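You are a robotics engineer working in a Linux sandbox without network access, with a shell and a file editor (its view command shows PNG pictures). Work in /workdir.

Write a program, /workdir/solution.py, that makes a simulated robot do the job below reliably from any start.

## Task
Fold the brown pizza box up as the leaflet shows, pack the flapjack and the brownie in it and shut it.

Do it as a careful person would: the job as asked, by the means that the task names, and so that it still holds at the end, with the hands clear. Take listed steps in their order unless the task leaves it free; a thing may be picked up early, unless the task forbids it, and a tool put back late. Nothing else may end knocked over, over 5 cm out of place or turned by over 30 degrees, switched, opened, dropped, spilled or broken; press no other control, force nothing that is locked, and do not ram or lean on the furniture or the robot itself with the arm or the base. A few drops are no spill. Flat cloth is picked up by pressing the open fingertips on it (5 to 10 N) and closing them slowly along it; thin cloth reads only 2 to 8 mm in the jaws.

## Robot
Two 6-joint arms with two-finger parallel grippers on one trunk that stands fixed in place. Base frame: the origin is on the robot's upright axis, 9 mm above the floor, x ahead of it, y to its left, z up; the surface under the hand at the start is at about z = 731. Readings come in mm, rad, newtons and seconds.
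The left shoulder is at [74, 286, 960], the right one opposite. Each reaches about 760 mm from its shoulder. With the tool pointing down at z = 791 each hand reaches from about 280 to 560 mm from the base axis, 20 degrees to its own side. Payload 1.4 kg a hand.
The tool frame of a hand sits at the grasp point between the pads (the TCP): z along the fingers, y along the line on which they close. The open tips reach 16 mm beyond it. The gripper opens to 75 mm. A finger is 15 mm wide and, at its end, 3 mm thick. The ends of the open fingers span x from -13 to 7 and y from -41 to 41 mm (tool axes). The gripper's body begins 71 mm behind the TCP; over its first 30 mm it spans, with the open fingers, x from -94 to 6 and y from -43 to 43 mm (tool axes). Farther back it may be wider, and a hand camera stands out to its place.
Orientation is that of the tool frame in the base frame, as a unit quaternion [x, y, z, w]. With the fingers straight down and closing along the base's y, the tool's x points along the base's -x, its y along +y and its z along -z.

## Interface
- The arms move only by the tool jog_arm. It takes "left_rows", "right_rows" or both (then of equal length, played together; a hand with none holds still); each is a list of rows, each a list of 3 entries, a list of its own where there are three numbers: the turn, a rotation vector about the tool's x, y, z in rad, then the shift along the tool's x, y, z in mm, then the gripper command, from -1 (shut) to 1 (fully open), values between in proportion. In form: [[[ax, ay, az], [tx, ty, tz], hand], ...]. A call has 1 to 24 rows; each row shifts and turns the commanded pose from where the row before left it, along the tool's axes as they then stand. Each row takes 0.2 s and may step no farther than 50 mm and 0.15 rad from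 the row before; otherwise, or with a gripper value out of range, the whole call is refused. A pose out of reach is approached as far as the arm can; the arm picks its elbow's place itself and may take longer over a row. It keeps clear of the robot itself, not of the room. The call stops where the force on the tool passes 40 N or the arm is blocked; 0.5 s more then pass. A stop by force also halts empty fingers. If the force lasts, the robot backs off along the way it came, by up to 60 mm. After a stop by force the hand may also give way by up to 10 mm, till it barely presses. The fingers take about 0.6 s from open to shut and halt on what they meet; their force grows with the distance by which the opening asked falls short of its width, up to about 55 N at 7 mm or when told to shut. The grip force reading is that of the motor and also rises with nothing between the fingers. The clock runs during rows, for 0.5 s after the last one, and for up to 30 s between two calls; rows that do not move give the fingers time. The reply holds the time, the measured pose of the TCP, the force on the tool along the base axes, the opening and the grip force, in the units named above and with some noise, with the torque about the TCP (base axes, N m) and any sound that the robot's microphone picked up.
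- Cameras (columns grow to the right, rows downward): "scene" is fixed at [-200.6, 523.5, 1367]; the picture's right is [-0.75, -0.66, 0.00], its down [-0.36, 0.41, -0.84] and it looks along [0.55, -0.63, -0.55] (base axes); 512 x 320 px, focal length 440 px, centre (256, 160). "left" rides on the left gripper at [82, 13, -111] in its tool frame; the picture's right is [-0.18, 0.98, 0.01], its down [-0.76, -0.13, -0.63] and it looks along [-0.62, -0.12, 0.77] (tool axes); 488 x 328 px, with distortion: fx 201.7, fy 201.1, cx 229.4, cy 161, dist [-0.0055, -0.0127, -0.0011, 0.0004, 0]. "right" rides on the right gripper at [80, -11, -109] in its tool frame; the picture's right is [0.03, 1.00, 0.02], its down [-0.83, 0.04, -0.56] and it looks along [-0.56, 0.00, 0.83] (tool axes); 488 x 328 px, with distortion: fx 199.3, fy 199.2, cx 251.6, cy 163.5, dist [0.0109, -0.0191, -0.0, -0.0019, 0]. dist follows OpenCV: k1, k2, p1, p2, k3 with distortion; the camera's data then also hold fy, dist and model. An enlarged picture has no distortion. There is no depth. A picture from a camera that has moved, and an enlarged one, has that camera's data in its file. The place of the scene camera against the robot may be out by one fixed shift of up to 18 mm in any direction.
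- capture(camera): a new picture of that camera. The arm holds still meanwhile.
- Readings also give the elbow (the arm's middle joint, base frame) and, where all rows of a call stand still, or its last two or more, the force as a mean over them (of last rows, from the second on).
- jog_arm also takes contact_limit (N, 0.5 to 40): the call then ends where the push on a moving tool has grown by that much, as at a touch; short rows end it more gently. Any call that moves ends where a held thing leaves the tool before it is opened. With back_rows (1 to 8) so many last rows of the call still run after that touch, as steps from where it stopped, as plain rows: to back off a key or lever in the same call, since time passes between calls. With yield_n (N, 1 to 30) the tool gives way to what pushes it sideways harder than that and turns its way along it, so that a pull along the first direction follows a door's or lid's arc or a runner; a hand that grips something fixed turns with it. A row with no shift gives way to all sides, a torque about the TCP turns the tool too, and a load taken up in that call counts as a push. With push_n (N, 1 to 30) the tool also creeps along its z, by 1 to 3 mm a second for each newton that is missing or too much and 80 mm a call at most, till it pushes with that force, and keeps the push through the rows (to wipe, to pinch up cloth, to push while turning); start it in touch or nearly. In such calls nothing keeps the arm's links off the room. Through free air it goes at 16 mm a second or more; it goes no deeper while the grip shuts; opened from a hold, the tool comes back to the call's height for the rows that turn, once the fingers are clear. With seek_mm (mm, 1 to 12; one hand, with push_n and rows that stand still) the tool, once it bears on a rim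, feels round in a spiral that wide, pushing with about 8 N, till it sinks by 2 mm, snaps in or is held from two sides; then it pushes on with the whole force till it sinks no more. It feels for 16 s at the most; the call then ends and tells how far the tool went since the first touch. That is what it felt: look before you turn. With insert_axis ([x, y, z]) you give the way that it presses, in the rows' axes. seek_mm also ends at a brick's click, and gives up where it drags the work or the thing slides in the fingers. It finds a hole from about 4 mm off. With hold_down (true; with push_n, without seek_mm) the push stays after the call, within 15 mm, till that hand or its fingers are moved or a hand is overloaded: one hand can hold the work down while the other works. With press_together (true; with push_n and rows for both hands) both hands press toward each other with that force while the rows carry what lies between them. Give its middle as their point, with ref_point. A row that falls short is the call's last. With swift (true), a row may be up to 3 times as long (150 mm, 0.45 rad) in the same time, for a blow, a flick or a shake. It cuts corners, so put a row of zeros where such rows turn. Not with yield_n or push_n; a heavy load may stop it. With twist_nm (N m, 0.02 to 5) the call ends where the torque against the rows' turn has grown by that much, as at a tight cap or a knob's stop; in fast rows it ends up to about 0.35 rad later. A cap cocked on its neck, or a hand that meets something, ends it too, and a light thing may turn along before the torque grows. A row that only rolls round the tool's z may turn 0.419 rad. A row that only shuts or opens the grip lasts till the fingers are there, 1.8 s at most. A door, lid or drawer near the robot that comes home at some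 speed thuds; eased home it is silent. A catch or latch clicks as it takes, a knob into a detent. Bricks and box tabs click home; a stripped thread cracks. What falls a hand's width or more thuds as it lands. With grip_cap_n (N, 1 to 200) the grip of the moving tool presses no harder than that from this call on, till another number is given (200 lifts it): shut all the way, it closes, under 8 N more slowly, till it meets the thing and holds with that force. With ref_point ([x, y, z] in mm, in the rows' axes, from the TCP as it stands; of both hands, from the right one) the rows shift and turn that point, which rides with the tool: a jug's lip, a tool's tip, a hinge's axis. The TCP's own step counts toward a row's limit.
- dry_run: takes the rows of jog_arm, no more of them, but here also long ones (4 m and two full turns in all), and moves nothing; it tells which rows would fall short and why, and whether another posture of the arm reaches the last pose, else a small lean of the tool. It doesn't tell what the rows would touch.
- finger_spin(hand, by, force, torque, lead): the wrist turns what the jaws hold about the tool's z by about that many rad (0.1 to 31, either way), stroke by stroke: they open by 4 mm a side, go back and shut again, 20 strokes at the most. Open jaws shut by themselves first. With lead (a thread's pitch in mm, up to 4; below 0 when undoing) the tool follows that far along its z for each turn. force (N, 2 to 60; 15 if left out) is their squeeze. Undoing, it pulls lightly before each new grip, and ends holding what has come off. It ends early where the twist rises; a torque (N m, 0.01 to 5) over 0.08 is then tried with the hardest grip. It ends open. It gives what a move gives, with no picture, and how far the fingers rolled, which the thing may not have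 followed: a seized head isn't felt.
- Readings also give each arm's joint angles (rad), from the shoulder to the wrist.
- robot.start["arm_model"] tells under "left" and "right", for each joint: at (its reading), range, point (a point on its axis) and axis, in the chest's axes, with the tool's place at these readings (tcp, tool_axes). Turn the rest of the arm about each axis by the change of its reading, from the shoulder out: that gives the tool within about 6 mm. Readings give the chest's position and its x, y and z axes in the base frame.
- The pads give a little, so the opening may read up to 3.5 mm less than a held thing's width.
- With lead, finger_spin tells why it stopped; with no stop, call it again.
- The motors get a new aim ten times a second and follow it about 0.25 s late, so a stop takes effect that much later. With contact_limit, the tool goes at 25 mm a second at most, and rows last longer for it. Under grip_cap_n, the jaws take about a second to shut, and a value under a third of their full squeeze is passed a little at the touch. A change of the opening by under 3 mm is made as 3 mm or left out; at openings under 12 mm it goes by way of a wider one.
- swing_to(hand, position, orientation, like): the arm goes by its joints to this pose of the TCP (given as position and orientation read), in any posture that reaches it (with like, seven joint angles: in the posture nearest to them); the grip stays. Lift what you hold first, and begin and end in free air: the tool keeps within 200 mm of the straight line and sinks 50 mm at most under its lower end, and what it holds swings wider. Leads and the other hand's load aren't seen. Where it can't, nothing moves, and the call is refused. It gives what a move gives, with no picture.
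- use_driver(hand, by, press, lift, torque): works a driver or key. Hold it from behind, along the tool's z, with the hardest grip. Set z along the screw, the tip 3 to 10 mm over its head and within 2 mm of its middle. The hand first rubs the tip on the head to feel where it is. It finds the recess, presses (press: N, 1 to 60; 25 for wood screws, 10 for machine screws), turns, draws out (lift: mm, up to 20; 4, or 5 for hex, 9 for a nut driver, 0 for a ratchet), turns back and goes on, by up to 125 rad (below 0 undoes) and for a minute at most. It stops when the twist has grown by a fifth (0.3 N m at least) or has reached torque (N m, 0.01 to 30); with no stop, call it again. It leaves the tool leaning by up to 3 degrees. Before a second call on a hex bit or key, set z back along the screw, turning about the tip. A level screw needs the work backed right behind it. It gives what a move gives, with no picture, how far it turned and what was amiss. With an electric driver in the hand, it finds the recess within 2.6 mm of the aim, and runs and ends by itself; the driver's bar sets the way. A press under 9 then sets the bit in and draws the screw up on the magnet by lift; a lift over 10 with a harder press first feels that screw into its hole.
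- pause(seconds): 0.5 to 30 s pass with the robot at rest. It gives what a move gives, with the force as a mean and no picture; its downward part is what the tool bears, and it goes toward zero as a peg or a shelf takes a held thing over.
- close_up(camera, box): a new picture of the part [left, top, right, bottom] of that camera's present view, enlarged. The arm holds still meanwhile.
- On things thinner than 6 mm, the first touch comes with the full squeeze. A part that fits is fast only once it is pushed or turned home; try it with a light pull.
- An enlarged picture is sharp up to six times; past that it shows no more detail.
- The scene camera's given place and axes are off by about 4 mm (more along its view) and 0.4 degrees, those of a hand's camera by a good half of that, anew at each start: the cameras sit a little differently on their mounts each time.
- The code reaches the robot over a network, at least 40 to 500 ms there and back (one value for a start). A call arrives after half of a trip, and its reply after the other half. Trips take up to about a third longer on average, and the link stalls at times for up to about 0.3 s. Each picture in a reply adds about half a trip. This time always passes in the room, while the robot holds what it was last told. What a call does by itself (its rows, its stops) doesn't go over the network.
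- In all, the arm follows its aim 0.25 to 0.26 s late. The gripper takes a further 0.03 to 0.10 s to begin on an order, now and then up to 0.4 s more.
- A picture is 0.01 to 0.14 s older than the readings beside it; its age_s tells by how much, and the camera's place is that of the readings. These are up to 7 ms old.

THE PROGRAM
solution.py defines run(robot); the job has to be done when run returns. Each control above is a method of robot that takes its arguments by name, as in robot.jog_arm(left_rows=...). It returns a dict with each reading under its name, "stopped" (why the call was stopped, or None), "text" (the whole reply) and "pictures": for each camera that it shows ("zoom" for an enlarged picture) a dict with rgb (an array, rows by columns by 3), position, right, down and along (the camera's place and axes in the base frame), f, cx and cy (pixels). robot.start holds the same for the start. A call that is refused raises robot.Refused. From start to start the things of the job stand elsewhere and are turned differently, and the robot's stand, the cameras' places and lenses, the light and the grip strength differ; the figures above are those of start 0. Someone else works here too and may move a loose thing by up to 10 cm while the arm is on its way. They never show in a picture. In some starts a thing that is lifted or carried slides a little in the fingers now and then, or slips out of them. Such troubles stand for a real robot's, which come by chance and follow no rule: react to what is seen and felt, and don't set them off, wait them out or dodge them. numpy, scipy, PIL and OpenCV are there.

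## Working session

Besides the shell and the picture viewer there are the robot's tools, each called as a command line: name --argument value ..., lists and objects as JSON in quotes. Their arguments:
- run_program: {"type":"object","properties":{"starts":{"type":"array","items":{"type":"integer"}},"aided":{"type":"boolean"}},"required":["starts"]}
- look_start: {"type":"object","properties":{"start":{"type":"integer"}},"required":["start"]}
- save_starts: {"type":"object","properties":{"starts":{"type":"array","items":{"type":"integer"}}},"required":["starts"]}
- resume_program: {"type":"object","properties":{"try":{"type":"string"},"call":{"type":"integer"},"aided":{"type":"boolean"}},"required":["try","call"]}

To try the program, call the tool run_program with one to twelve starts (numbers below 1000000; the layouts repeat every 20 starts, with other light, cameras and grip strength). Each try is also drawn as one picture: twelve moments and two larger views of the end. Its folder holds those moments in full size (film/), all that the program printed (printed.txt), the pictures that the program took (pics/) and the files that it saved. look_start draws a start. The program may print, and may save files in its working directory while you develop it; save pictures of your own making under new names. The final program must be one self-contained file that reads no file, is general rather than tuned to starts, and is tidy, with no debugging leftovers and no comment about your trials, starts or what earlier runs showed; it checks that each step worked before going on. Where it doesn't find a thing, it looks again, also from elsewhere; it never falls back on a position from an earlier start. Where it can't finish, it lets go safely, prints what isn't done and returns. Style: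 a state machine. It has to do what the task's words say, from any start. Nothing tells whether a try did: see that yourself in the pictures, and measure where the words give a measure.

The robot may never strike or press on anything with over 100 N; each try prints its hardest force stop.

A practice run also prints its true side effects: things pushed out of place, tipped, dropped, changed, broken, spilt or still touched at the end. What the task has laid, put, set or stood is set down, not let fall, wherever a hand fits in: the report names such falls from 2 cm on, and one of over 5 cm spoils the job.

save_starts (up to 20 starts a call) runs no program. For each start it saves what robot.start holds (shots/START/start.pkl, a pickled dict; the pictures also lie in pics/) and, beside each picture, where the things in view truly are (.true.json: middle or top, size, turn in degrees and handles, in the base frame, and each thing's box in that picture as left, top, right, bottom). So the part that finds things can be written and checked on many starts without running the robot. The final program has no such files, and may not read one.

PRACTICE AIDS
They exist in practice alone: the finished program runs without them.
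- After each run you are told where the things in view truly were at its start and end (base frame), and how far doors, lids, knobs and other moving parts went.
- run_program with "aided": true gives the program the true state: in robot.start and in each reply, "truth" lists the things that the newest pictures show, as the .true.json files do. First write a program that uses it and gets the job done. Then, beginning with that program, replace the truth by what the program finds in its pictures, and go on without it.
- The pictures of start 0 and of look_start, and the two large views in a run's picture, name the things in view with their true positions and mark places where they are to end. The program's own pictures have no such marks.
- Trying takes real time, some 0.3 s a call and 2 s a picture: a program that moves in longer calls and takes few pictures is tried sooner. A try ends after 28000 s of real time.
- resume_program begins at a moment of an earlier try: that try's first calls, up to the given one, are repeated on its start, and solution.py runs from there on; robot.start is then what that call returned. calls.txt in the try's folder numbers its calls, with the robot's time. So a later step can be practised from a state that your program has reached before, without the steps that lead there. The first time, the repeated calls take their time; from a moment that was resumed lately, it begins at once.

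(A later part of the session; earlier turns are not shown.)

```bash
cd /workdir/dev; cat arm.py box.py clear.py
```

```text
from box import *  #DEV

FULL_OPEN = 75.0
DRAG = np.array([7, 21, 15, 13, 15, 15]) * 1e-3         # rad by which friction lets each joint trail
STIFFNESS = np.array([80, 80, 80, 10, 10, 10]) * 1e3    # N mm / rad
TIP = np.array([0.0, 0.0, 16.0])
UP = np.array([0.0, 0.0, 1.0])
PARKED = np.array([-0.1, 0.1, 1.6, 1.3, 1.57, 0.0])

# An arm's unknown errors: foot turn and shift, joint zeros, sag under weight, play, hand turn and shift.
ERROR_MEAN = np.r_[0, -0.02, 0, 0, 0, 0, [0] * 6, 0.008, 0, 0.008, 0.015, 0.003, [0.001] * 5, [0] * 6]
ERROR_SPREAD = np.r_[[0.008] * 3, [12] * 3, 0.015, 0.02, 0.02, 0.05, 0.03, 0.07, 0.015, 0.015, 0.015, 0.02,
                     [0.001] * 6, [0.005] * 3, [1.5] * 3]


class Trouble(Exception):
    """A step did not work."""


class Way:
    """A waypoint: true hand pose, opening, force to press with at a point of the hand, and mm per row."""

    def __init__(self, pose, opening=None, push=(0, 0, 0), step=20.0, at=TIP):
        self.pose, self.opening, self.step, self.at = pose, opening, step, at
        self.push = np.r_[push, np.cross(pose[:3, :3] @ (at - TIP), push)]


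class Arm:
    """One arm: what it was told, what it reads, and where its hand truly is."""

    holding = False

    def __init__(self, side, start):
        self.side = side
        self.chain = Chain(start["arm_model"][side], np.array(start["chest position"]))
        self.errors = ERROR_MEAN.copy()
        self.aim = np.array(start["arm_model"][side]["at"])[JOINTS]
        self.opening, self.push, self.lead = FULL_OPEN, np.zeros(6), np.zeros(6)
        self.read(start)
        self.wanted = self.q.copy()
        self.mount = inverse(self.chain.pose(self.aim)) @ camera_frame(start["pictures"][side])
        self.lens = self.mount.copy()

    def read(self, reply):
        q = np.array(reply[self.side + "_joint angles"])[JOINTS]
        J = self.chain.jacobian(q)[:3]
        miss = np.array(reply[self.side + "_position"]) - self.chain.pose(q)[:3, 3]
        self.q = q + J.T @ np.linalg.solve(J @ J.T + 4e4 * np.eye(3), miss)
        self.width = reply[self.side + "_gripper_width"]
        self.force = np.array(reply.get(self.side + "_mean force", reply[self.side + "_wrist_force"]))

    def let_be(self):
        """Takes the place that the arm has got to as the one that it was told."""
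        self.aim, self.wanted, self.push, self.lead = self.q.copy(), self.q.copy(), np.zeros(6), np.zeros(6)

    def back_drag(self, q):
        """The friction against turning each joint backward; the shoulder then lifts the arm's weight."""
        reach = np.linalg.norm((self.chain.pose(q)[:3, 3] - self.chain.points[0])[:2])
        return np.r_[DRAG[0], 0.003 + 6e-5 * reach, DRAG[2:]]

    def strain(self):
        """To which side of its play each joint is drawn, from -1 to 1."""
        return np.clip((self.aim - self.q) / DRAG, -1, 1)

    def corrected(self, q, strain=0.0, slopes=False):
        """True hand pose at these joint readings; with slopes, also its change (hand axes) with each error."""
        e, chain = self.errors, self.chain
        lever = -chain.jacobian(q, (-44, 0, -90))[2] / [1, 400, 300, 100, 100, 1]
        bends = np.hstack([np.eye(6), np.diag(lever)[:, 1:5], -np.eye(6) * strain])
        true = q + bends @ e[6:22]
        R = turn(e[:3])
        T = frame(R, e[3:6] + chain.points[1] - R @ chain.points[1]) @ chain.pose(true) @ frame(turn(e[22:25]), e[25:])
        if not slopes:
            return T
        J = chain.jacobian(true)
        back = T[:3, :3].T
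        foot = np.block([[back, np.zeros((3, 3))], [back @ np.cross(np.eye(3), T[:3, 3] - chain.points[1]).T, back]])
        return T, np.hstack([foot, np.vstack([back @ R @ J[3:], back @ R @ J[:3]]) @ bends, np.eye(6)])

    def pose(self):
        return self.corrected(self.q, self.strain())

    def goal(self):
        """The pose that was last asked for."""
        return self.corrected(self.wanted)

    def joints_for(self, pose):
        read = pose
        for _ in range(3):
            q = self.chain.solve(read)
            read = self.chain.pose(q) @ inverse(self.corrected(q)) @ pose
        return self.chain.solve(read)

    def press_angles(self, q, push):
        return self.chain.jacobian(q, TIP).T @ push / STIFFNESS

    def lines(self, ways):
        """Steps (joints, opening, push) along straight lines through the waypoints."""
        T, opening, push, steps = self.goal(), self.opening, self.push, []
        for way in ways:
            to_open = opening if way.opening is None else way.opening
            swing = np.linalg.norm(turn_vector(T[:3, :3].T @ way.pose[:3, :3]))
            length = max(np.linalg.norm(way.pose[:3, 3] - T[:3, 3]), 100 * swing, abs(to_open - opening) / 2,
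                         2 * np.linalg.norm((way.push - push)[:3]))
            count = max(1, int(np.ceil(max(length / way.step, swing / 0.09) - 1e-3)))
            for share in np.arange(1, count + 1) / count:
                steps.append((self.joints_for(blend(T, way.pose, share)), opening + share * (to_open - opening),
                              push + share * (way.push - push)))
            T, opening, push = way.pose, to_open, way.push
        return steps

    def sweep(self, route, opening=FULL_OPEN):
        """Steps along straight lines of the joints, eased at both ends."""
        if np.ndim(route) == 1: route = [self.wanted, route]  #DEV
        legs = (np.abs(np.diff(route, axis=0)) / [0.06, 0.06, 0.06, 0.08, 0.08, 0.09]).max(1) + 1e-6
        count = int(legs.sum()) + 2
        gone = legs.sum() * (1 - np.cos(np.pi * np.arange(1, count + 1) / count)) / 2
        joints = np.array([np.interp(gone, np.r_[0, legs.cumsum()], angles) for angles in np.transpose(route)])
        return [(q, opening, np.zeros(6)) for q in joints.T]

    def aims(self, steps):
        """What to tell the joints and the fingers for these steps; each joint is led by what friction takes back."""
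        aims = []
        for q, opening, push in steps:
            self.lead = np.clip(self.lead + 5 * (q - self.wanted), -0.95 * self.back_drag(q), 0.95 * DRAG)
            self.wanted, self.opening, self.push = q, opening, push
            aims.append((q + self.lead + self.press_angles(q, push), opening))
        return aims

    def trimmed_aim(self):
        """An aim that takes up what each joint still lacks."""
        lack = self.wanted - self.q + self.errors[16:22] * self.strain()
        drag = np.where(lack > 0, DRAG, self.back_drag(self.q))
        lead = np.sign(lack) * np.clip((self.aim - self.q) * np.sign(lack), 0.75 * drag, 1.6 * drag)
        self.lead = np.where(np.abs(lack) > 0.0012, lead, self.aim - self.wanted)
        return self.wanted + self.lead, self.opening

    def spaced(self, aims):
        """The aims within the joints' ranges, with more between those that lie over a row apart."""
        spaced, A = [], self.chain.pose(self.aim)
        for aim, opening in aims:
            aim = np.clip(aim, self.chain.limits[:, 0] + 0.015, self.chain.limits[:, 1] - 0.015)
            B = self.chain.pose(aim)
            spin, shift = np.linalg.norm(twist(inverse(A) @ B).reshape(2, 3), axis=1)
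            count = int(max(shift / 48, spin / 0.145)) + 1
            spaced += [(self.chain.solve(blend(A, B, i / count)), opening) for i in range(1, count)] + [(aim, opening)]
            A = B
        return spaced

    def row(self, aim, opening):
        step = twist(inverse(self.chain.pose(self.aim)) @ self.chain.pose(aim))
        self.aim = aim
        return [step[:3].tolist(), step[3:].tolist(), float(np.clip(2 * opening / FULL_OPEN - 1, -1, 1))]
from kin import *  #DEV

# The blank, in mm, lying flat: u runs across it, v toward its front, from the middle of its floor.
CARD = 3.0
SIDE_U, SIDE_END = 86.5, 134.5
FLOOR_V, EAR_V = 91.5, 88.3
TOP_V, INNER_V, INNER_END = 139.5, 146.5, 192.0
LID_V, FLAP_V, FLAP_END = -139.7, -313.0, -352.6
WING_U, WING_END = 82.4, 121.9


def across(*corners):
    """Outline that is symmetric across the blank, from its corners on the +u side."""
    return list(corners) + [(-u, v) for u, v in reversed(corners)]


def blank_panels():
    """name: (parent, point on the crease, direction from the crease into the panel, outline)."""
    panels = {
        "floor": (None, None, None, across((SIDE_U, -FLOOR_V), (SIDE_U, FLOOR_V))),
        "front": ("floor", (0, FLOOR_V), (0, 1), across((SIDE_U, FLOOR_V), (87.8, 97), (87.8, TOP_V))),
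        "top": ("front", (0, TOP_V), (0, 1), across((83.5, TOP_V), (83.5, INNER_V))),
        "inner": ("top", (0, INNER_V), (0, 1), across(
            (83.5, INNER_V), (80, INNER_END), (64.5, INNER_END), (63.5, 195), (31.5, 195), (30.5, INNER_END))),
        "back": ("floor", (0, -FLOOR_V), (0, -1), across((SIDE_U, -FLOOR_V), (SIDE_U, LID_V))),
        "lid": ("back", (0, LID_V), (0, -1), across((WING_U, LID_V), (WING_U, FLAP_V))),
        "flap": ("lid", (0, FLAP_V), (0, -1), across((77, FLAP_V), (65.5, FLAP_END))),
    }
    for tag, s in (("+", 1), ("-", -1)):
        def mirrored(*corners):
            return [(s * u, v) for u, v in corners]
        panels["side" + tag] = ("floor", (s * SIDE_U, 0), (s, 0), mirrored(
            (SIDE_U, -EAR_V), (SIDE_END, -EAR_V), (SIDE_END, EAR_V), (SIDE_U, EAR_V)))
        panels["front ear" + tag] = ("side" + tag, (s * 111, EAR_V), (0, 1), mirrored(
            (90, EAR_V), (90, 147.5), (122.5, 147.5), (132.6, 128), (132.6, EAR_V)))
        panels["back ear" + tag] = ("side" + tag, (s * 111, -EAR_V), (0, -1), mirrored(
            (90, -EAR_V), (90, -143.3), (122.5, -143.3), (132.6, -124), (132.6, -EAR_V)))
        panels["wing" + tag] = ("lid", (s * WING_U, -240), (s, 0), mirrored(
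            (WING_U, -146.5), (90.5, -148), (100, -154.5), (108, -165), (WING_END, -190), (WING_END, -291),
            (WING_U, -306)))
    return panels


PANELS = blank_panels()
CREASES = [name for name in PANELS if name != "floor"]


def panel_frames(angles):
    """Where each panel of the flat blank goes when the creases stand at these angles (degrees)."""
    frames = {"floor": np.eye(4)}
    for name in CREASES:
        parent, point, (du, dv), _ = PANELS[name]
        hinge = about(np.array([*point, CARD / 2]), (dv, -du, 0), np.radians(angles.get(name, 0.0)))
        frames[name] = frames[parent] @ hinge
    return frames


def camera_frame(picture):
    axes = np.array([picture["right"], picture["down"], picture["along"]]).T
    return frame(Rotation.from_matrix(axes).as_matrix(), picture["position"])


def to_pixels(picture, points):
    """Pixel columns and rows of points that are given in the camera's own axes."""
    xy = points[..., :2] / np.maximum(points[..., 2:], 1.0)
    if picture.get("dist") is not None:
        k1, k2, p1, p2, k3 = picture["dist"]
        x, y = xy[..., 0], xy[..., 1]
        r2 = np.minimum(x * x + y * y, 2.6)
        gain = 1 + r2 * (k1 + r2 * (k2 + r2 * k3))
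        xy = np.stack([x * gain + 2 * p1 * x * y + p2 * (r2 + 2 * x * x),
                       y * gain + p1 * (r2 + 2 * y * y) + 2 * p2 * x * y], -1)
    return xy * [picture["f"], picture.get("fy", picture["f"])] + [picture["cx"] - 0.5, picture["cy"] - 0.5]
from box import *  #DEV


def beads(a, b, radius_a, radius_b=None):
    """Spheres (x, y, z, radius) in a row from a to b."""
    radius_b = radius_a if radius_b is None else radius_b
    count = int(np.linalg.norm(np.subtract(b, a)) / (0.5 * (radius_a + radius_b) + 3)) + 2
    return np.linspace([*a, radius_a], [*b, radius_b], count)


FINGER = np.vstack([
    beads((4.5, 1.3, 14.7), (3, 3, -14), 1.3, 3), beads((-4.5, 1.3, 14.7), (-48, 4, -30), 1.3, 4),
    beads((-48, 4, -30), (-88, 6, -54), 4, 6), beads((3, 3, -14), (3, 3, -56), 3), beads((3, 3.5, -14), (2, 20, -56), 3, 4),
    beads((-12, 3.3, -8), (-25, 12, -50), 3.3, 12), beads((0, 18, -62), (-88, 10, -62), 7)])
PALM = np.vstack([beads((x, -33, -80), (x, 33, -80), 14) for x in (-7, -32, -57, -82)]
                 + [beads((-44, 0, -110), (-44, 0, -175), 31)])


def arm_spheres(arm, q, opening):
    """The fingers, and the rest of the hand and arm, as spheres at these joint readings."""
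    T, chain = arm.corrected(q), arm.chain
    lens = arm.lens[:3, 3] - 11 * arm.lens[:3, 2]
    finger = FINGER + [0, opening / 2, 0, 0]
    hand = np.vstack([finger, finger * [1, -1, 1, 1], PALM, beads((-15, 0, lens[2]), lens, 6), [[*lens, 17]]])
    hand[:, :3] = apply(T, hand[:, :3])
    moved = chain.links(q)
    elbow, wrist, motor = (apply(moved[j], chain.points[j]) + arm.errors[3:6] for j in (2, 3, 4))
    motor += moved[4][:3, :3] @ [-20, 0, 0]
    return np.vstack([hand, beads(elbow, wrist, 42), [[*motor, 38]]])


def panel_gaps(spheres, frames):
    """For each panel, the distance from it of each sphere (box axes)."""
    gaps = {}
    for name, T in frames.items():
        local = apply(inverse(T), spheres[:, :3])
        normals, offsets = HULLS[name]
        beside = np.maximum((local[:, :2] @ normals.T + offsets).max(1), 0)
        gaps[name] = np.hypot(beside, np.maximum(np.abs(local[:, 2] - CARD / 2) - CARD / 2, 0)) - spheres[:, 3]
    return gaps


def sphere_gap(some, others):
    return (cdist(some[:, :3], others[:, :3]) - some[:, 3:] - others[:, 3]).min()


def trunk_gap(spheres):
    """Distance from the shelf that the arms stand on."""
    out = np.abs(spheres[:, :3] - [0, 0, 840]) - [150, 440, 25]
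    return (np.linalg.norm(np.maximum(out, 0), axis=1) + np.minimum(out.max(1), 0) - spheres[:, 3]).min()


from scipy.spatial import ConvexHull
from scipy.spatial.distance import cdist
HULLS = {name: (lambda e: (e[:, :2], e[:, 2]))(ConvexHull(panel[3]).equations) for name, panel in PANELS.items()}
```

```bash
cd /workdir; cat dev/kin.py dev/dbg.py build.py mock.py d.sh show.py
```

```text
import re
import numpy as np
import cv2
from scipy.spatial.transform import Rotation

JOINTS = [0, 1, 3, 4, 5, 6]


def turn(vector):
    """Rotation matrix of a rotation vector."""
    return cv2.Rodrigues(np.asarray(vector, float))[0]


def turn_vector(matrix):
    return Rotation.from_matrix(matrix).as_rotvec()


def frame(rotation=np.eye(3), origin=(0, 0, 0)):
    T = np.eye(4)
    T[:3, :3], T[:3, 3] = rotation, origin
    return T


def about(point, axis, angle):
    """Rigid turn about a line."""
    R = turn(np.asarray(axis) * angle)
    return frame(R, point - R @ point)


def inverse(T):
    return frame(T[:3, :3].T, -T[:3, :3].T @ T[:3, 3])


def apply(T, points):
    return np.asarray(points, float) @ T[:3, :3].T + T[:3, 3]


def unit(vector):
    vector = np.asarray(vector, float)
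    return vector / np.linalg.norm(vector, axis=-1, keepdims=True)


def twist(T):
    return np.r_[turn_vector(T[:3, :3]), T[:3, 3]]


def blend(A, B, share):
    """The pose that lies a share of the way from A to B."""
    return frame(A[:3, :3] @ turn(share * turn_vector(A[:3, :3].T @ B[:3, :3])),
                 A[:3, 3] + share * (B[:3, 3] - A[:3, 3]))


class Chain:
    """Kinematics of one arm: a yaw joint, three parallel pitch joints, a side tilt and a roll."""

    def __init__(self, model, chest):
        points = np.array(model["point"])[JOINTS] + chest
        axes = unit(np.array(model["axis"])[JOINTS])
        tool = frame(np.array(model["tool_axes"]).T, np.array(model["tcp"]) + chest)
        for j, angle in enumerate(np.array(model["at"])[JOINTS]):
            back = about(points[j], axes[j], -angle)
            points[j + 1:] = apply(back, points[j + 1:])
            axes[j + 1:] = axes[j + 1:] @ back[:3, :3].T
            tool = back @ tool
        self.points, self.axes = points, np.round(axes)
        self.tool = frame(np.round(tool[:3, :3]), tool[:3, 3])
        self.limits = np.array(model["range"])[JOINTS]
        wrist = np.array([points[3, 0], points[3, 1], points[4, 2]])
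        self.wrist = apply(inverse(self.tool), wrist)

    def links(self, q):
        """The rigid motion of each link away from the zero posture."""
        T, moved = np.eye(4), []
        for point, axis, angle in zip(self.points, self.axes, q):
            T = T @ about(point, axis, angle)
            moved.append(T)
        return moved

    def pose(self, q):
        return self.links(q)[-1] @ self.tool

    def jacobian(self, q, point=(0, 0, 0)):
        """Motion (mm, rad; base axes) of a point of the tool for each joint's turn."""
        moved = self.links(q)
        tip = apply(moved[-1] @ self.tool, point)
        axes = np.array([T[:3, :3] @ a for T, a in zip(moved, self.axes)])
        points = np.array([apply(T, p) for T, p in zip(moved, self.points)])
        return np.vstack([np.cross(axes, tip - points).T, axes.T])

    def solve(self, T):
        """Joint angles for a tool pose, elbow up; they may lie outside the joints' ranges."""
        P, R = self.points, T[:3, :3]
        w = apply(T, self.wrist) - [P[0, 0], P[0, 1], P[1, 2]]
        yaw = np.arctan2(w[1], w[0])
        local = turn([0, 0, -yaw]) @ R
        z = local[:, 2]
        pitch = np.arctan2(z[0], z[2]) % (2 * np.pi)
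        tilt = np.arccos(np.clip(z[1] * self.tool[1, 2], -1, 1))
        rest = (turn([0, pitch, 0]) @ turn(self.axes[4] * tilt)).T @ local @ self.tool[:3, :3].T
        roll = np.arctan2(rest[0, 2], rest[0, 0]) * self.axes[5, 1]
        last = P[4, 2] - P[3, 2]
        out = np.hypot(w[0], w[1]) - (P[1, 0] - P[0, 0]) - last * np.sin(pitch)
        up = w[2] - last * np.cos(pitch)
        upper, fore = P[2, 2] - P[1, 2], np.linalg.norm(P[3] - P[2])
        bend = np.arccos(np.clip((out ** 2 + up ** 2 - upper ** 2 - fore ** 2) / (2 * upper * fore), -1, 1))
        shoulder = np.arctan2(out, up) - np.arctan2(fore * np.sin(bend), upper + fore * np.cos(bend))
        elbow = bend - np.arctan2(P[3, 0] - P[2, 0], P[3, 2] - P[2, 2])
        return np.array([yaw * self.axes[0, 2], shoulder, elbow, pitch - shoulder - elbow, tilt, roll])

    def margin(self, q):
        """Angle left to the nearest joint end or to the stretched elbow."""
        return min((q - self.limits[:, 0]).min(), (self.limits[:, 1] - q).min(), q[2] - 0.5)
from truth import *  #DEV
from viz import *  #DEV
from rig import *  #DEV
import pickle, os
np.set_printoptions(precision=1, suppress=True, linewidth=200)
_DBG={'n':0,'txt':[],'robot':None}
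def debug(*a,overlay=None):
    R=_DBG['robot']; tag='[%d]'%(_DBG.get('base',0)+len(R.log)-1 if R else 0)
    if overlay is not None:
        _DBG['n']+=1; tag+=' ov%03d'%_DBG['n']
        cv2.imwrite('ov%03d.jpg'%_DBG['n'],globals()['overlay'](*overlay))
    _DBG['txt'].append(' '.join(map(str,(tag,)+a)))
    if R is None: print(_DBG['txt'][-1])
class Log:
    def __init__(s,robot): s.r=robot; s.start=robot.start; s.Refused=robot.Refused; s.log=[('start',{},robot.start)]
    def __getattr__(s,n):
        if n.startswith('__'): raise AttributeError(n)
        def f(**k):
            r=getattr(s.r,n)(**k); s.log.append((n,k,{**r,'pictures':{c:dict(p) for c,p in r.get('pictures',{}).items()}})); return r
        return f
import zlib, base64, io
CK=None
def _strip(o):
    if isinstance(o,dict): return {k:(np.zeros_like(v) if k=='rgb' else _strip(v)) for k,v in o.items()}
    return o
class _P(pickle.Pickler):
    def persistent_id(s,o):
        if isinstance(o,Log): return 'robot'
        if isinstance(o,type) and globals().get(o.__name__) is o and o.__module__==Log.__module__: return o.__name__
class _U(pickle.Unpickler):
    def persistent_load(s,p): return _DBG['robot'] if p=='robot' else globals()[p]
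def save(state,name):
    R=_DBG['robot']
    if R is None: return
    f=io.BytesIO(); n=_DBG.get('base',0)+len(R.log)-1; _P(f).dump((state,_strip(R.start),n,_DBG.get('B0')))
    open(name+'.ck','wb').write(base64.b64encode(zlib.compress(f.getvalue()))); debug('checkpoint',name,'call',n)
def restore():
    R=_DBG['robot']
    if CK is None: return None
    state,start,_DBG['base'],_DBG['B0']=_U(io.BytesIO(zlib.decompress(base64.b64decode(CK)))).load()
    if R: R.start=start
    return state
def run(robot):
    robot=_DBG['robot']=Log(robot)
    try: main(robot)
    finally:
        pickle.dump(robot.log,open('log.pkl','wb')); open('debug.txt','w').write('\n'.join(_DBG['txt'])+'\n')
def snap(rig,P,w=60,tag=''):
    s=rig.robot.start['pictures']['scene']; P=apply(rig.box(),P); c=apply(inverse(camera_frame(s)),P)
    x,y=to_pixels(s,c); w=w*s['f']/c[2]
    r=rig.robot.close_up(camera='scene',box=[max(0,int(x-w)),max(0,int(y-w*.625)),min(512,int(x+w)),min(320,int(y+w*.625))])
    _DBG['n']+=1; im=r['pictures']['zoom']['rgb'][...,::-1]; im=(255*(im/255.)**.8).astype('uint8'); cv2.putText(im,'%d %s'%(_DBG['n'],tag),(5,20),0,.6,(255,0,0),2); cv2.imwrite('sn%03d.jpg'%_DBG['n'],im)
    debug('sn%03d '%_DBG['n']+tag)
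def tell(rig,tag='',arm=None):
    t=truth_of(rig.robot.log[-1][2]); o=[]
    if 'floor' in t:
        B,ang=true_box(t); B0=_DBG.setdefault('B0',B); d=inverse(B0)@B
        o=['box',d[:3,3],round(np.degrees(np.arctan2(d[1,0],d[0,0])),1),'tilt',t['floor'].get('tilt'),{k:round(v) for k,v in ang.items() if abs(v)>=1}]
    if arm is not None:
        I=inverse(rig.box()); o+=['tip',apply(I@arm.pose(),TIP),'err',apply(I@arm.pose(),TIP)-apply(I@arm.goal(),TIP),'F',I[:3,:3]@arm.force,'lag',((arm.aim-arm.q)*1000).round(0),'w',arm.width]
    debug(tag,*o)
def hand(point,z,x,at=TIP):
    z=unit(z); y=unit(np.cross(z,x)); R=np.c_[np.cross(y,z),y,z]
    return frame(R,np.array(point,float)-R@np.array(at,float))
def aided_setup(robot):
    rig=Rig(robot); B,_=true_box(truth_of(robot.start)); _DBG['B0']=B; rig.table=B[2,3]
    rig.box_moved(3,.01,to=[B[0,3],B[1,3],np.arctan2(B[1,0],B[0,0])])
    L,R=rig.arms; park=np.array([-.1,.1,1.6,1.3,1.57,0])
    def view(arm,p,z,x):
        rig.play({arm:arm.sweep(arm.joints_for(rig.box()@hand(p,z,x)))},rest=2)
    rig.play({L:L.sweep(park)})
    for arm,V in ((R,[((0,-40,150),(0,0,-1),(-1,-.8,0)),((0,0,170),(0,0,-1),(-1,-.3,0)),((20,30,80),(-.1,-.2,-1),(-.2,-1,0)),((20,-150,90),(0,.2,-1),(-.3,1,0)),((90,-40,70),(.2,0,-1),(-1,0,0)),((-20,0,70),(.2,-.2,-1),(0,-1,0))]),
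                  (L,[((0,100,120),(.1,-.3,-1),(-.8,1,0)),((0,60,150),(.1,-.4,-1),(-.4,1,0)),((20,80,80),(0,-.4,-1),(-1,.2,0)),((-50,60,80),(.2,-.2,-1),(1,1,0)),((0,40,50),(.15,-.4,-1),(-.3,1,0))])):
        pics=[]
        for i,v in enumerate(V):
            view(arm,*v)
            if i<2: pics.append(rig.zoom(arm,APEXES,22))
            if i==1: rig.find_fingertips(arm,pics)
            if i: rig.look(arm)
        if arm is R: rig.play({R:R.sweep(park)})
    return rig
def tb(rig): return true_box(truth_of(rig.robot.log[-1][2]))[0] if 'floor' in truth_of(rig.robot.log[-1][2]) else rig.box()
def sync(rig,G=None):
    B=tb(rig) if _DBG['robot'] else (rig.box() if G is None else G); rig.box_moved(1,.005,to=[B[0,3],B[1,3],np.arctan2(B[1,0],B[0,0])]); return rig.box()
def ang(rig,n): return truth_of(rig.robot.log[-1][2]).get(n,{}).get('now',np.nan)
def lowest(Rm,opening,s=None):
    C=np.array([[x,k*(opening/2+t),16] for x in(-5,5) for t in (0.3,2.3) for k in ((-1,1) if s is None else (s,))])
    return C,(C@Rm.T)
UP=np.array([0,0,1.])
def edge(name,r,theta,lean,opening,along=0,tilt=0,cam=1,dz=0,angles={}):
    """hand pose (box axes): outer finger's inner tip edge at radius r, angle theta of panel name"""
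    parent,p,d,_=PANELS[name]; out=np.array([*d,0.]); side=np.cross(UP,out); t,l=np.radians([theta,lean])
    P=np.array([*p,1.5])+along*side+r*(np.cos(t)*out+np.sin(t)*UP)+dz*UP
    z=-(np.cos(l)*UP+np.sin(l)*out); y=cam*(np.cos(l)*out-np.sin(l)*UP)
    Rm=np.c_[np.cross(y,z),y,z]@turn([0,np.radians(tilt)*cam,0])
    at=np.array([0,cam*opening/2,16.])
    if tilt: at[0]=5*np.sign(tilt*cam)*-1
    return panel_frames(angles)[parent]@frame(Rm,P-Rm@at)
def force(name,theta,Fr,Fp,B):
    out=np.array([*PANELS[name][2],0.]); t=np.radians(theta)
    return B[:3,:3]@(-Fr*(np.cos(t)*out+np.sin(t)*UP)+Fp*(np.cos(t)*UP-np.sin(t)*out))
def fly(rig,arm,T,op=None): rig.play({arm:arm.sweep(arm.joints_for(T),op)})
def load(arm):
    """force that the joint lags imply at the tip, less friction"""
    J=arm.chain.jacobian(arm.q,TIP)[:3]; w=1/(DRAG*STIFFNESS)
    return np.linalg.lstsq(J.T*w[:,None],(arm.aim-arm.q-arm.lead)*STIFFNESS*w,rcond=None)[0]
PARK=np.array([-.1,.1,1.6,1.3,1.57,0])
def ease(arm,T,op=50):
    q=arm.joints_for(T); return min(.2,arm.chain.margin(q),.1+trunk_gap(arm_spheres(arm,q,op))/200)
def hold(rig,arm,u,v,F=18,op=60,tilt0=0,ways=()):
    B=rig.box()
    def H(z,az,tilt,cam):
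        d=np.array([np.cos(az),np.sin(az),0]); t=np.radians(tilt)
        return B@hand((u,v,z),-np.cos(t)*UP-np.sin(t)*d,-cam*d,at=(-4*cam*(tilt>0),0,16))
    o=rig.choose(arm,lambda *o:[Way(H(3,*o),op,(0,0,-F)),Way(H(60,*o),op)],[(np.radians(a*(1 if arm.side=='left' else -1)),t,c) for t in range(tilt0,61,10) for a in (90,110,70,130,50,150) for c in (1,-1)],ways)
    fly(rig,arm,H(60,*o),op); rig.go(arm,Way(H(4,*o),step=8),Way(H(3,*o),push=(0,0,-F))); tell(rig,'hold',arm)
def away(rig,arm):
    rig.go(arm,Way(arm.goal()),Way(frame(origin=(0,0,70))@arm.goal())); rig.play({arm:arm.sweep(PARK)})
TILTS=[(c,t) for t in sorted(range(-50,51,10),key=abs) for c in (1,-1)]

def roll(name,a,lam,w,along=0,tilt=0,cam=1,dz=0):
    """hand pose (box axes): inner finger's inner tip edge on the parent, a inside the crease, hand leaning inward by lam"""
    T=edge(name,-a,0,-lam,w,along,tilt,cam,1.5+dz)
    return T@frame(origin=(0,cam*w,0))

def watch(rig):
    if not _DBG['robot']: return ''
    r=rig.robot.log[-1][2]
    return ' '.join('%.0f'%ang(rig,n) for n in _DBG.get('watch',()))+' g%.1f'%r['right_gripper_force']
import sys,re
args=[a for a in sys.argv[1:] if not a.endswith('.ck')]
parts=['kin','box','clear','see','arm','rig','truth','viz','dbg']+args
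out=[]
for p in parts:
    out+=[l for l in open(f'dev/{p}.py') if not re.match(r'from (%s) import'%'|'.join(parts),l)]+['\n\n']
for a in sys.argv[1:]:
    if a.endswith('.ck'): out+=['CK=%r\n'%open(a).read()]
open('solution.py','w').write(''.join(out))
import py_compile; py_compile.compile('solution.py',doraise=True)
import sys,pickle,json,runpy,traceback,numpy as np
G=runpy.run_path('solution.py'); g=G['main'].__globals__
class Mock:
    class Refused(Exception): pass
    def __init__(s,i):
        s.start=pickle.load(open(f'shots/{i}/start.pkl','rb')); t={}
        for c in ('scene','right','left'): t.update({x['name']:x for x in json.load(open(f'shots/{i}/pics/000_{c}.true.json'))['things']})
        s.start['truth']=list(t.values()); s.log=[('start',{},s.start)]
    def pause(s,**k): pass
N=[0]
def send(self,rows,rest=1,**o):
    N[0]+=max(map(len,rows.values()))+rest
    for a,r in rows.items(): a.aim=r[-1][0]
    S=[g['arm_spheres'](a,a.wanted,a.opening) for a in self.arms]; d=(g['sphere_gap'](*S),min(map(g['trunk_gap'],S)))
    d+=(min(a.chain.margin(a.aim) for a in self.arms),)
    if d[0]<12 or d[1]<24 or d[2]<.12: print('close: hands %.0f trunk %.0f margin %.2f'%d,[f.line[:40] for f in traceback.extract_stack() if f.name=='main'])
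    for a in self.arms: a.q=a.wanted.copy(); a.width=a.opening
R=g['Rig']; R.send=send; R.look=lambda *a,**k:1; R.zoom=lambda *a,**k:0; R.find_fingertips=lambda *a:True; R.reset=R.trim=lambda *a,**k:0
g['load']=g['snap']=g['tell']=lambda *a,**k:0
D=g['debug']; g['debug']=lambda *a,**k:D(*a) if isinstance(a[0],list) or str(a[0]).startswith('!') else 0
g['ang']=lambda *a:40
for i in sys.argv[1:]:
    N[0]=0
    try: g['main'](Mock(int(i))); print(i,'ok',N[0]*.2,'s')
    except g['Trouble'] as e: print(i,e,[f.line[:150] for f in traceback.extract_tb(e.__traceback__)[1:3]])
#!/bin/bash
# debug lines of the last run
d=${2:-$(ls -d runs/*|tail -1)}
grep -v " look \|lens${1:+\|$1}" $d/debug.txt | tr -s ' ' | sed "s/'//g; s/front ear/fe/g; s/back ear/be/g" | cut -c1-240
import sys,glob,cv2,os,numpy as np
# usage: show.py [run-dir-glob|-] pattern|numbers cols width
sys.path.insert(0,'dev')
from viz import sheet
d=sorted(glob.glob('runs/*' if sys.argv[1]=='-' else 'runs/*'+sys.argv[1]))[-1]
a=sys.argv[2]
fs=sorted(glob.glob(d+'/'+a+'*.jpg')) if a in('sn','ov') else [glob.glob(d+'/??%03d.jpg'%int(n))[0] for n in a.split(',')]
sheet([cv2.imread(f) for f in fs],int(sys.argv[3]),w=int(sys.argv[4]))
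```

```bash
cd /workdir; sed -i 's/^STEPS=.*/STEPS=[0]*6+[s_lock,s_wingfar,s_wingnear,s_flap]/' dev/e10.py; python3 build.py fold e9 e10 runs/036_start9/s_roll.ck; python3 mock.py 9; cat dev/see.py dev/truth.py dev/viz.py
```

```text
[0] ! choose left (('front', 0, 0, 1, 24), ((0, -50), -65, 0, 1)) 0.2 5 30
[0] ! no lock
9 ok 43.2 s
from box import *  #DEV
from scipy import ndimage

PIECE = 18.0


def box_lines():
    """Short pieces of all lines of the card: (panel, kind, end, end, outward direction)."""
    lines = []
    for name, (parent, point, way, outline) in PANELS.items():
        corners = np.array(outline, float)
        spin = np.sign(cv2.contourArea(corners.astype(np.float32), True))
        hinges = [(n, np.array(p[1]), np.array(p[2])) for n, p in PANELS.items() if name in (n, p[0]) and p[0]]
        for a, b in zip(corners, np.roll(corners, -1, 0)):
            out = unit([b[1] - a[1], a[0] - b[0]]) * spin
            on = [n for n, p, d in hinges if abs((a - p) @ d) < 0.1 and abs((b - p) @ d) < 0.1]
            if on == [name]:
                lines.append((name, "crease", a, b, out))
            elif not on:
                lines.append((name, "edge", a, b, out))
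    for s in (1, -1):
        lines.append(("floor", "slot", np.array([29.0 * s, 84.8]), np.array([66.0 * s, 84.8]), np.array([0, 1.0])))
    pieces = []
    for name, kind, a, b, out in lines:
        count = int(np.linalg.norm(b - a) / PIECE + 0.45)
        stops = np.linspace(a, b, count + 1)
        pieces += [(name, kind, p, q, out) for p, q in zip(stops[:-1], stops[1:])]
    return pieces


LINES = box_lines()


def hidden(points, eye, frames):
    """Which points of the box have a panel between them and the eye."""
    covered = np.zeros(len(points), bool)
    for name, T in frames.items():
        back = inverse(T)
        local, origin = apply(back, points), apply(back, eye)
        face = CARD if origin[2] > CARD / 2 else 0.0
        behind = (local[:, 2] - face) * np.sign(origin[2] - face) < -0.3
        outline = np.array(PANELS[name][3], np.float32)
        for i in np.flatnonzero(behind & ~covered):
            hit = origin + (local[i] - origin) * (face - origin[2]) / (local[i, 2] - origin[2])
            covered[i] = cv2.pointPolygonTest(outline, (float(hit[0]), float(hit[1])), True) > 0.2
    return covered


def visible_lines(angles, eye):
    """The pieces that an eye (in the box's axes) should see: panel, dark line or not, and ends on the blank."""
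    frames = panel_frames(angles)
    eyes = {name: apply(inverse(T), eye) for name, T in frames.items()}
    found, middles = [], []
    for name, kind, a, b, out in LINES:
        view = unit(eyes[name] - [*(a + b) / 2, CARD / 2])
        height, dark = (CARD if view[2] > 0 else 0.0), True
        if kind == "crease":
            bent = angles.get(name, 0.0)
            if bent > 25:
                height, dark = CARD / 2, False
        elif kind == "edge":
            u, v = (a + b) / 2
            cut = 86 < abs(u) < 91 and FLOOR_V < abs(v) < 141 and abs(out[0]) > 0.9
            flat = abs(angles.get("side+" if u > 0 else "side-", 0)) + abs(angles.get("front" if v > 0 else "back", 0)) < 8
            if cut and flat:
                if "ear" not in name:
                    continue
                a, b = a + 1.4 * out, b + 1.4 * out
            elif view[:2] @ out > 0.25:
                height = CARD / 2
            else:
                dark = False
        found.append((name, dark, np.array([[*a, height], [*b, height]])))
        middle = apply(frames[name], [*(a + b) / 2, height])
        middles.append(middle + unit(eye - middle) * (5.0 if kind == "crease" else 0.5))
    covered = hidden(np.array(middles), eye, frames)
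    return [piece for piece, gone in zip(found, covered) if not gone]


def prepare(picture):
    """Adds a logarithmic colour picture and a mask of what is neither gripper nor border."""
    rgb = picture["rgb"].astype(np.float32)
    smooth = cv2.GaussianBlur(rgb, (0, 0), 1.0)
    level = np.percentile(smooth[..., 0], 75)
    warmth = (smooth[..., 0] - smooth[..., 2]) / (smooth[..., 0] + 12)
    grey = (smooth[..., 0] < 0.16 * level) | ((smooth[..., 0] < 0.5 * level) & (warmth < 0.2))
    grey = cv2.morphologyEx(grey.astype(np.uint8), cv2.MORPH_OPEN, np.ones((5, 5)))
    picture["free"] = 1.0 - cv2.dilate(grey, np.ones((9, 9))).astype(np.float32)
    picture["log"] = np.log(rgb + 12)
    return picture


def line_responses(picture, ends, dark, widths, reach):
    """For each piece, how much the picture looks like its line at each sideways offset (half pixels)."""
    along = ends[:, 1] - ends[:, 0]
    normal = unit(along[:, ::-1] * [1, -1])
    pad = 16
    offsets = np.arange(-2 * reach - pad, 2 * reach + pad + 1) / 2
    shares = np.linspace(0.08, 0.92, 12)
    grid = (ends[:, None, None, 0] + shares[None, :, None, None] * along[:, None, None]
            + offsets[None, None, :, None] * normal[:, None, None]).astype(np.float32)
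    flat = grid.reshape(-1, len(offsets), 2)
    strips = cv2.remap(picture["log"], flat, None, cv2.INTER_LINEAR, borderMode=cv2.BORDER_REPLICATE)
    profiles = strips.reshape(len(ends), len(shares), -1, 3).mean(1)
    free = cv2.remap(picture["free"], flat, None, cv2.INTER_NEAREST).reshape(len(ends), len(shares), -1).mean(1) > 0.9
    responses = np.zeros(free.shape)
    for i, profile in enumerate(profiles):
        sigma = np.clip(0.9 * widths[i], 1.8, 7.0)
        ridge = ndimage.gaussian_filter1d(profile.mean(1) - profile.mean(), sigma, order=2) * sigma ** 2 * 2.5
        if dark[i]:
            strength = np.maximum(ridge, 0)
        else:
            slope = ndimage.gaussian_filter1d(profile, 2.0, axis=0, order=1) * 5.0
            grey = slope.mean(1)
            strength = np.sqrt(grey ** 2 + 4 * ((slope - grey[:, None]) ** 2).sum(1))
        peaks = (strength >= np.roll(strength, 1)) & (strength > np.roll(strength, -1)) & free[i]
        near = ndimage.maximum_filter1d(strength * free[i], 17)
        responses[i] = peaks * strength ** 2 / (strength ** 2 + 0.05 ** 2) * strength / (near + 1e-6)
    return responses[:, pad:-pad], free[:, pad:-pad], normal


def fit_lines(picture, pieces, place, prior, start=None, spread=None, rounds=3):
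    """Fits parameters so that the pieces, put before the camera by place(parameters), lie on the picture's lines.

    The parameters are 0 with covariance prior beforehand. Gives them with their covariance and each piece's match.
    """
    rng = np.random.default_rng(0)
    count = len(prior)
    x = np.zeros(count) if start is None else start.copy()
    weight = np.linalg.inv(prior)
    spread = prior if spread is None else spread
    steps = 0.02 * np.sqrt(np.diag(prior))
    match, seen = np.zeros(len(pieces)), np.zeros(len(pieces), bool)
    size = picture["rgb"].shape[1::-1]
    for _ in range(rounds):
        points = place(x)
        ends = to_pixels(picture, points)
        middle = ends.mean(1)
        use = ((points[..., 2].min(1) > 40) & (np.linalg.norm(ends[:, 1] - ends[:, 0], axis=1) > 3)
               & (middle > -10).all(1) & (middle < np.add(size, 10)).all(1))
        if use.sum() < 6:
            return x, prior, match * 0, seen
        ends, middle = ends[use], middle[use]
        shifts = np.stack([(to_pixels(picture, place(x + d)[use]).mean(1) - middle) / d.sum()
                           for d in np.diag(steps)], -1)
        normal = unit((ends[:, 1] - ends[:, 0])[:, ::-1] * [1, -1])
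        A = np.einsum("ni,nij->nj", normal, shifts)
        scatter = np.sqrt(np.einsum("ni,ij,nj->n", A, spread, A))
        reach = int(np.clip(3 * np.percentile(scatter, 90), 8, 90))
        scale = picture["f"] / points[use].mean(1)[:, 2]
        dark = np.array([piece[1] for piece in pieces])[use]
        peaks, free, _ = line_responses(picture, ends, dark, CARD * scale, reach)
        rows = np.arange(len(A))
        noise = np.hypot(0.5, 0.6 * scale)
        shift, cover = np.zeros(count), spread
        while True:
            blur = max(np.median(np.sqrt(np.einsum("ni,ij,nj->n", A, cover, A))) / 4, np.median(noise))
            lags = np.arange(-int(5 * blur), int(5 * blur) + 1) / 2
            ridge = np.exp(ndimage.grey_dilation(np.log(peaks + 1e-3), structure=[-0.5 * (lags / blur) ** 2]))
            ridge = np.where(free, ridge, np.maximum(ridge, 0.15))
            tries = rng.multivariate_normal(shift, cover, 3000)
            columns = np.clip(np.rint(2 * (tries @ A.T + reach)).astype(int), 0, 4 * reach)
            score = ridge[rows, columns].sum(1) - 0.25 * np.einsum("ki,ij,kj->k", tries + x, weight, tries + x)
            best = tries[np.argsort(score)[-60:]]
            shift, cover = best[-15:].mean(0), 0.6 * np.cov(best.T).reshape(count, count) + 0.15 * cover
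            if blur <= np.median(noise):
                break
        offsets = np.arange(-2 * reach, 2 * reach + 1) / 2
        for slack in (3.0, 2.5, 2.0, 1.5, 1.5):
            likely = peaks * np.exp(-0.5 * ((offsets - (A @ shift)[:, None]) / (slack * noise[:, None])) ** 2)
            strength = likely.max(1)
            W = A.T * strength / (2 * noise ** 2)
            covariance = np.linalg.inv(W @ A + weight)
            shift = covariance @ (W @ offsets[likely.argmax(1)] - weight @ x)
        x = x + shift
        spread = 0.12 * spread + 6 * covariance
        match[:], seen[:] = 0, False
        match[use] = strength
        seen[use] = free[rows, np.clip(np.rint(2 * (A @ shift + reach)).astype(int), 0, 4 * reach)]
    return x, covariance, match, seen
from box import *  #DEV
from scipy.optimize import least_squares
TN={'brown pizza box':'floor','front wall':'front','wall top':'top','inner wall':'inner','back wall':'back','lid':'lid','lid flap':'flap'}
for a,b in (('left','+'),('right','-')):
    TN.update({a+' side':'side'+b,a+' front ear':'front ear'+b,a+' back ear':'back ear'+b,a+' lid wing':'wing'+b})
def truth_of(r):
    t=r.get('truth')
    if t is None: return {}
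    t=t['things'] if isinstance(t,dict) else t
    return {TN.get(x['name'].replace('brown pizza box ',''),x['name']):x for x in t}
def true_box(t):
    b=t['floor']; ang={n:x['now'] for n,x in t.items() if 'now' in x}
    F=panel_frames(ang)
    piv={'wing+':(WING_U,-226.3),'wing-':(-WING_U,-226.3)}
    ok=[n for n in ang if PANELS[n][0]=='floor' or (PANELS[n][0] in ang and (PANELS[PANELS[n][0]][0] in ang or PANELS[PANELS[n][0]][0]=='floor'))]
    A=np.array([[0,0,1.5]]+[apply(F[n],[*piv.get(n,PANELS[n][1]),1.5]) for n in ok]);B=np.array([b['centre']]+[t[n]['pivot'] for n in ok])
    y0=np.radians(b['yaw']-180)
    f=lambda x:np.r_[(apply(frame(turn([0,0,x[3]]),x[:3]),A)-B).ravel(),(x[3]-y0)*50]
    x=least_squares(f,[*b['centre'],y0]).x
    return frame(turn([0,0,x[3]]),x[:3]),ang
from see import *
def overlay(pic,pts,match=None,k=2,col=None):
    im=cv2.resize(pic['rgb'][...,::-1],None,fx=k,fy=k,interpolation=cv2.INTER_CUBIC)
    e=(to_pixels(pic,pts)+.5)*k-.5
    for i,(a,b) in enumerate(e):
        if pts[i,:,2].min()<30 or abs(e[i]).max()>4000: continue
        m=1 if match is None else min(1,match[i]*2)
        a,b=a+(b-a)*.3,a+(b-a)*.7
        cv2.line(im,tuple((a*16).astype(int)),tuple((b*16).astype(int)),col or ((255,60,0) if m>.5 else (0,0,255)),1,cv2.LINE_AA,4)
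    return im
def sheet(ims,n,name='my/t.png',w=None):
    h0,w0=ims[0].shape[:2]; w=w or w0; ims=[cv2.resize(i,(w,h0*w//w0),interpolation=cv2.INTER_AREA) for i in ims]
    ims=ims+[ims[0]*0]*(-len(ims)%n)
    cv2.imwrite(name,np.vstack([np.hstack(ims[i:i+n]) for i in range(0,len(ims),n)]))
```

resume_program --try "036_start9" --call 266 --aided true

```text
start 9: the program ran to its end; ended at 726 s after 62 calls; force stops 0; side effects: none; picture: runs/039_start9/film.png
truly, at the start (base frame, mm): brown pizza box middle [367.0, -165.0, 742.0], turned 173.0 degrees; flapjack middle [423.0, 169.0, 761.0], turned 75.0 degrees; brown pizza box inside top [367.0, -167.0, 744.0], turned 173.0 degrees; brownie middle [338.0, 215.0, 761.0], turned -106.0 degrees; brown pizza box right side middle [257.0, -151.0, 742.0], turned to 0.0 degrees (shut 90.0, open 0.0); brown pizza box right front ear middle [272.0, -35.0, 742.0], turned to -0.0 degrees (shut 90.0, open 0.0); brown pizza box front wall middle [382.0, -50.0, 742.0], turned to -0.0 degrees (shut 90.0, open 0.0); brown pizza box right back ear middle [243.0, -265.0, 742.0], turned to 0.0 degrees (shut 90.0, open 0.0); brown pizza box back wall middle [353.0, -280.0, 742.0], turned to -0.0 degrees (shut 90.0, open 0.0); brown pizza box wall top middle [385.0, -23.0, 742.0], turned to -0.0 degrees (shut 90.0, open 0.0); brown pizza box inner wall middle [388.0, 4.0, 742.0], turned to 0.0 degrees (shut 90.0, open 0.0); brown pizza box left side middle [477.0, -179.0, 742.0], turned to 0.0 degrees (shut 90.0, open 0.0); brown pizza box left front ear middle [492.0, -62.0, 742.0], turned to -0.0 degrees (shut 90.0, open 0.0); brown pizza box left back ear middle [462.0, -293.0, 742.0], turned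 to 0.0 degrees (shut 90.0, open 0.0); brown pizza box right lid wing middle [239.0, -380.0, 742.0], turned to 0.0 degrees (shut 90.0, open 0.0); brown pizza box lid middle [339.0, -389.0, 742.0], turned to 0.0 degrees (shut 90.0, open 0.0)
truly, at the end (base frame, mm): brown pizza box middle [371.0, -147.0, 743.0], turned 178.0 degrees; flapjack middle [423.0, 169.0, 761.0], turned 75.0 degrees; brown pizza box inside top [371.0, -149.0, 744.0], turned 178.0 degrees; brownie middle [338.0, 215.0, 761.0], turned -106.0 degrees; brown pizza box inner wall middle [374.0, -53.0, 798.0], turned to 70.3 degrees (shut 90.0, open 0.0); brown pizza box wall top middle [375.0, -31.0, 787.0], turned to 33.2 degrees (shut 90.0, open 0.0); brown pizza box front wall middle [374.0, -43.0, 763.0], turned to 58.1 degrees (shut 90.0, open 0.0); brown pizza box right front ear middle [311.0, -53.0, 772.0], turned to 82.5 degrees (shut 90.0, open 0.0); brown pizza box left front ear middle [437.0, -57.0, 772.0], turned to 81.9 degrees (shut 90.0, open 0.0); brown pizza box right back ear middle [302.0, -240.0, 771.0], turned to 75.2 degrees (shut 90.0, open 0.0); brown pizza box left back ear middle [434.0, -242.0, 771.0], turned to 80.7 degrees (shut 90.0, open 0.0); brown pizza box back wall middle [367.0, -263.0, 742.0], turned to -0.0 degrees (shut 90.0, open 0.0); brown pizza box right side middle [280.0, -144.0, 766.0], turned to 77.8 degrees (shut 90.0, open 0.0); brown pizza box left side middle [463.0, -150.0, 766.0], turned to 78.1 degrees (shut 90.0, open 0.0); brown pizza box lid middle [364.0, -374.0, 742.0], turned to 0.0 degrees (shut 90.0, open 0.0); brown pizza box right lid wing middle [263.0, -373.0, 743.0], turned to 0.0 degrees (shut 90.0, open 0.0)
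truly, parts that move: brown pizza box right side turns from 90 (shut) to 0 (open) degrees: 0 at the start, 0 to 87.9 on the way, 77.8 at the end; brown pizza box right front ear turns from 90 (shut) to 0 (open) degrees: -0 at the start, -0 to 112.1 on the way, 82.5 at the end; brown pizza box front wall turns from 90 (shut) to 0 (open) degrees: -0 at the start, -0 to 92.6 on the way, 58.1 at the end; brown pizza box right back ear turns from 90 (shut) to 0 (open) degrees: 0 at the start, 0 to 75.2 on the way, 75.2 at the end; brown pizza box back wall turns from 90 (shut) to 0 (open) degrees: -0 at the start, -0 to -0 on the way, -0 at the end; brown pizza box wall top turns from 90 (shut) to 0 (open) degrees: -0 at the start, -0 to 60.7 on the way, 33.2 at the end; brown pizza box inner wall turns from 90 (shut) to 0 (open) degrees: 0 at the start, 0 to 122.8 on the way, 70.3 at the end; brown pizza box left side turns from 90 (shut) to 0 (open) degrees: 0 at the start, 0 to 87.9 on the way, 78.1 at the end
```

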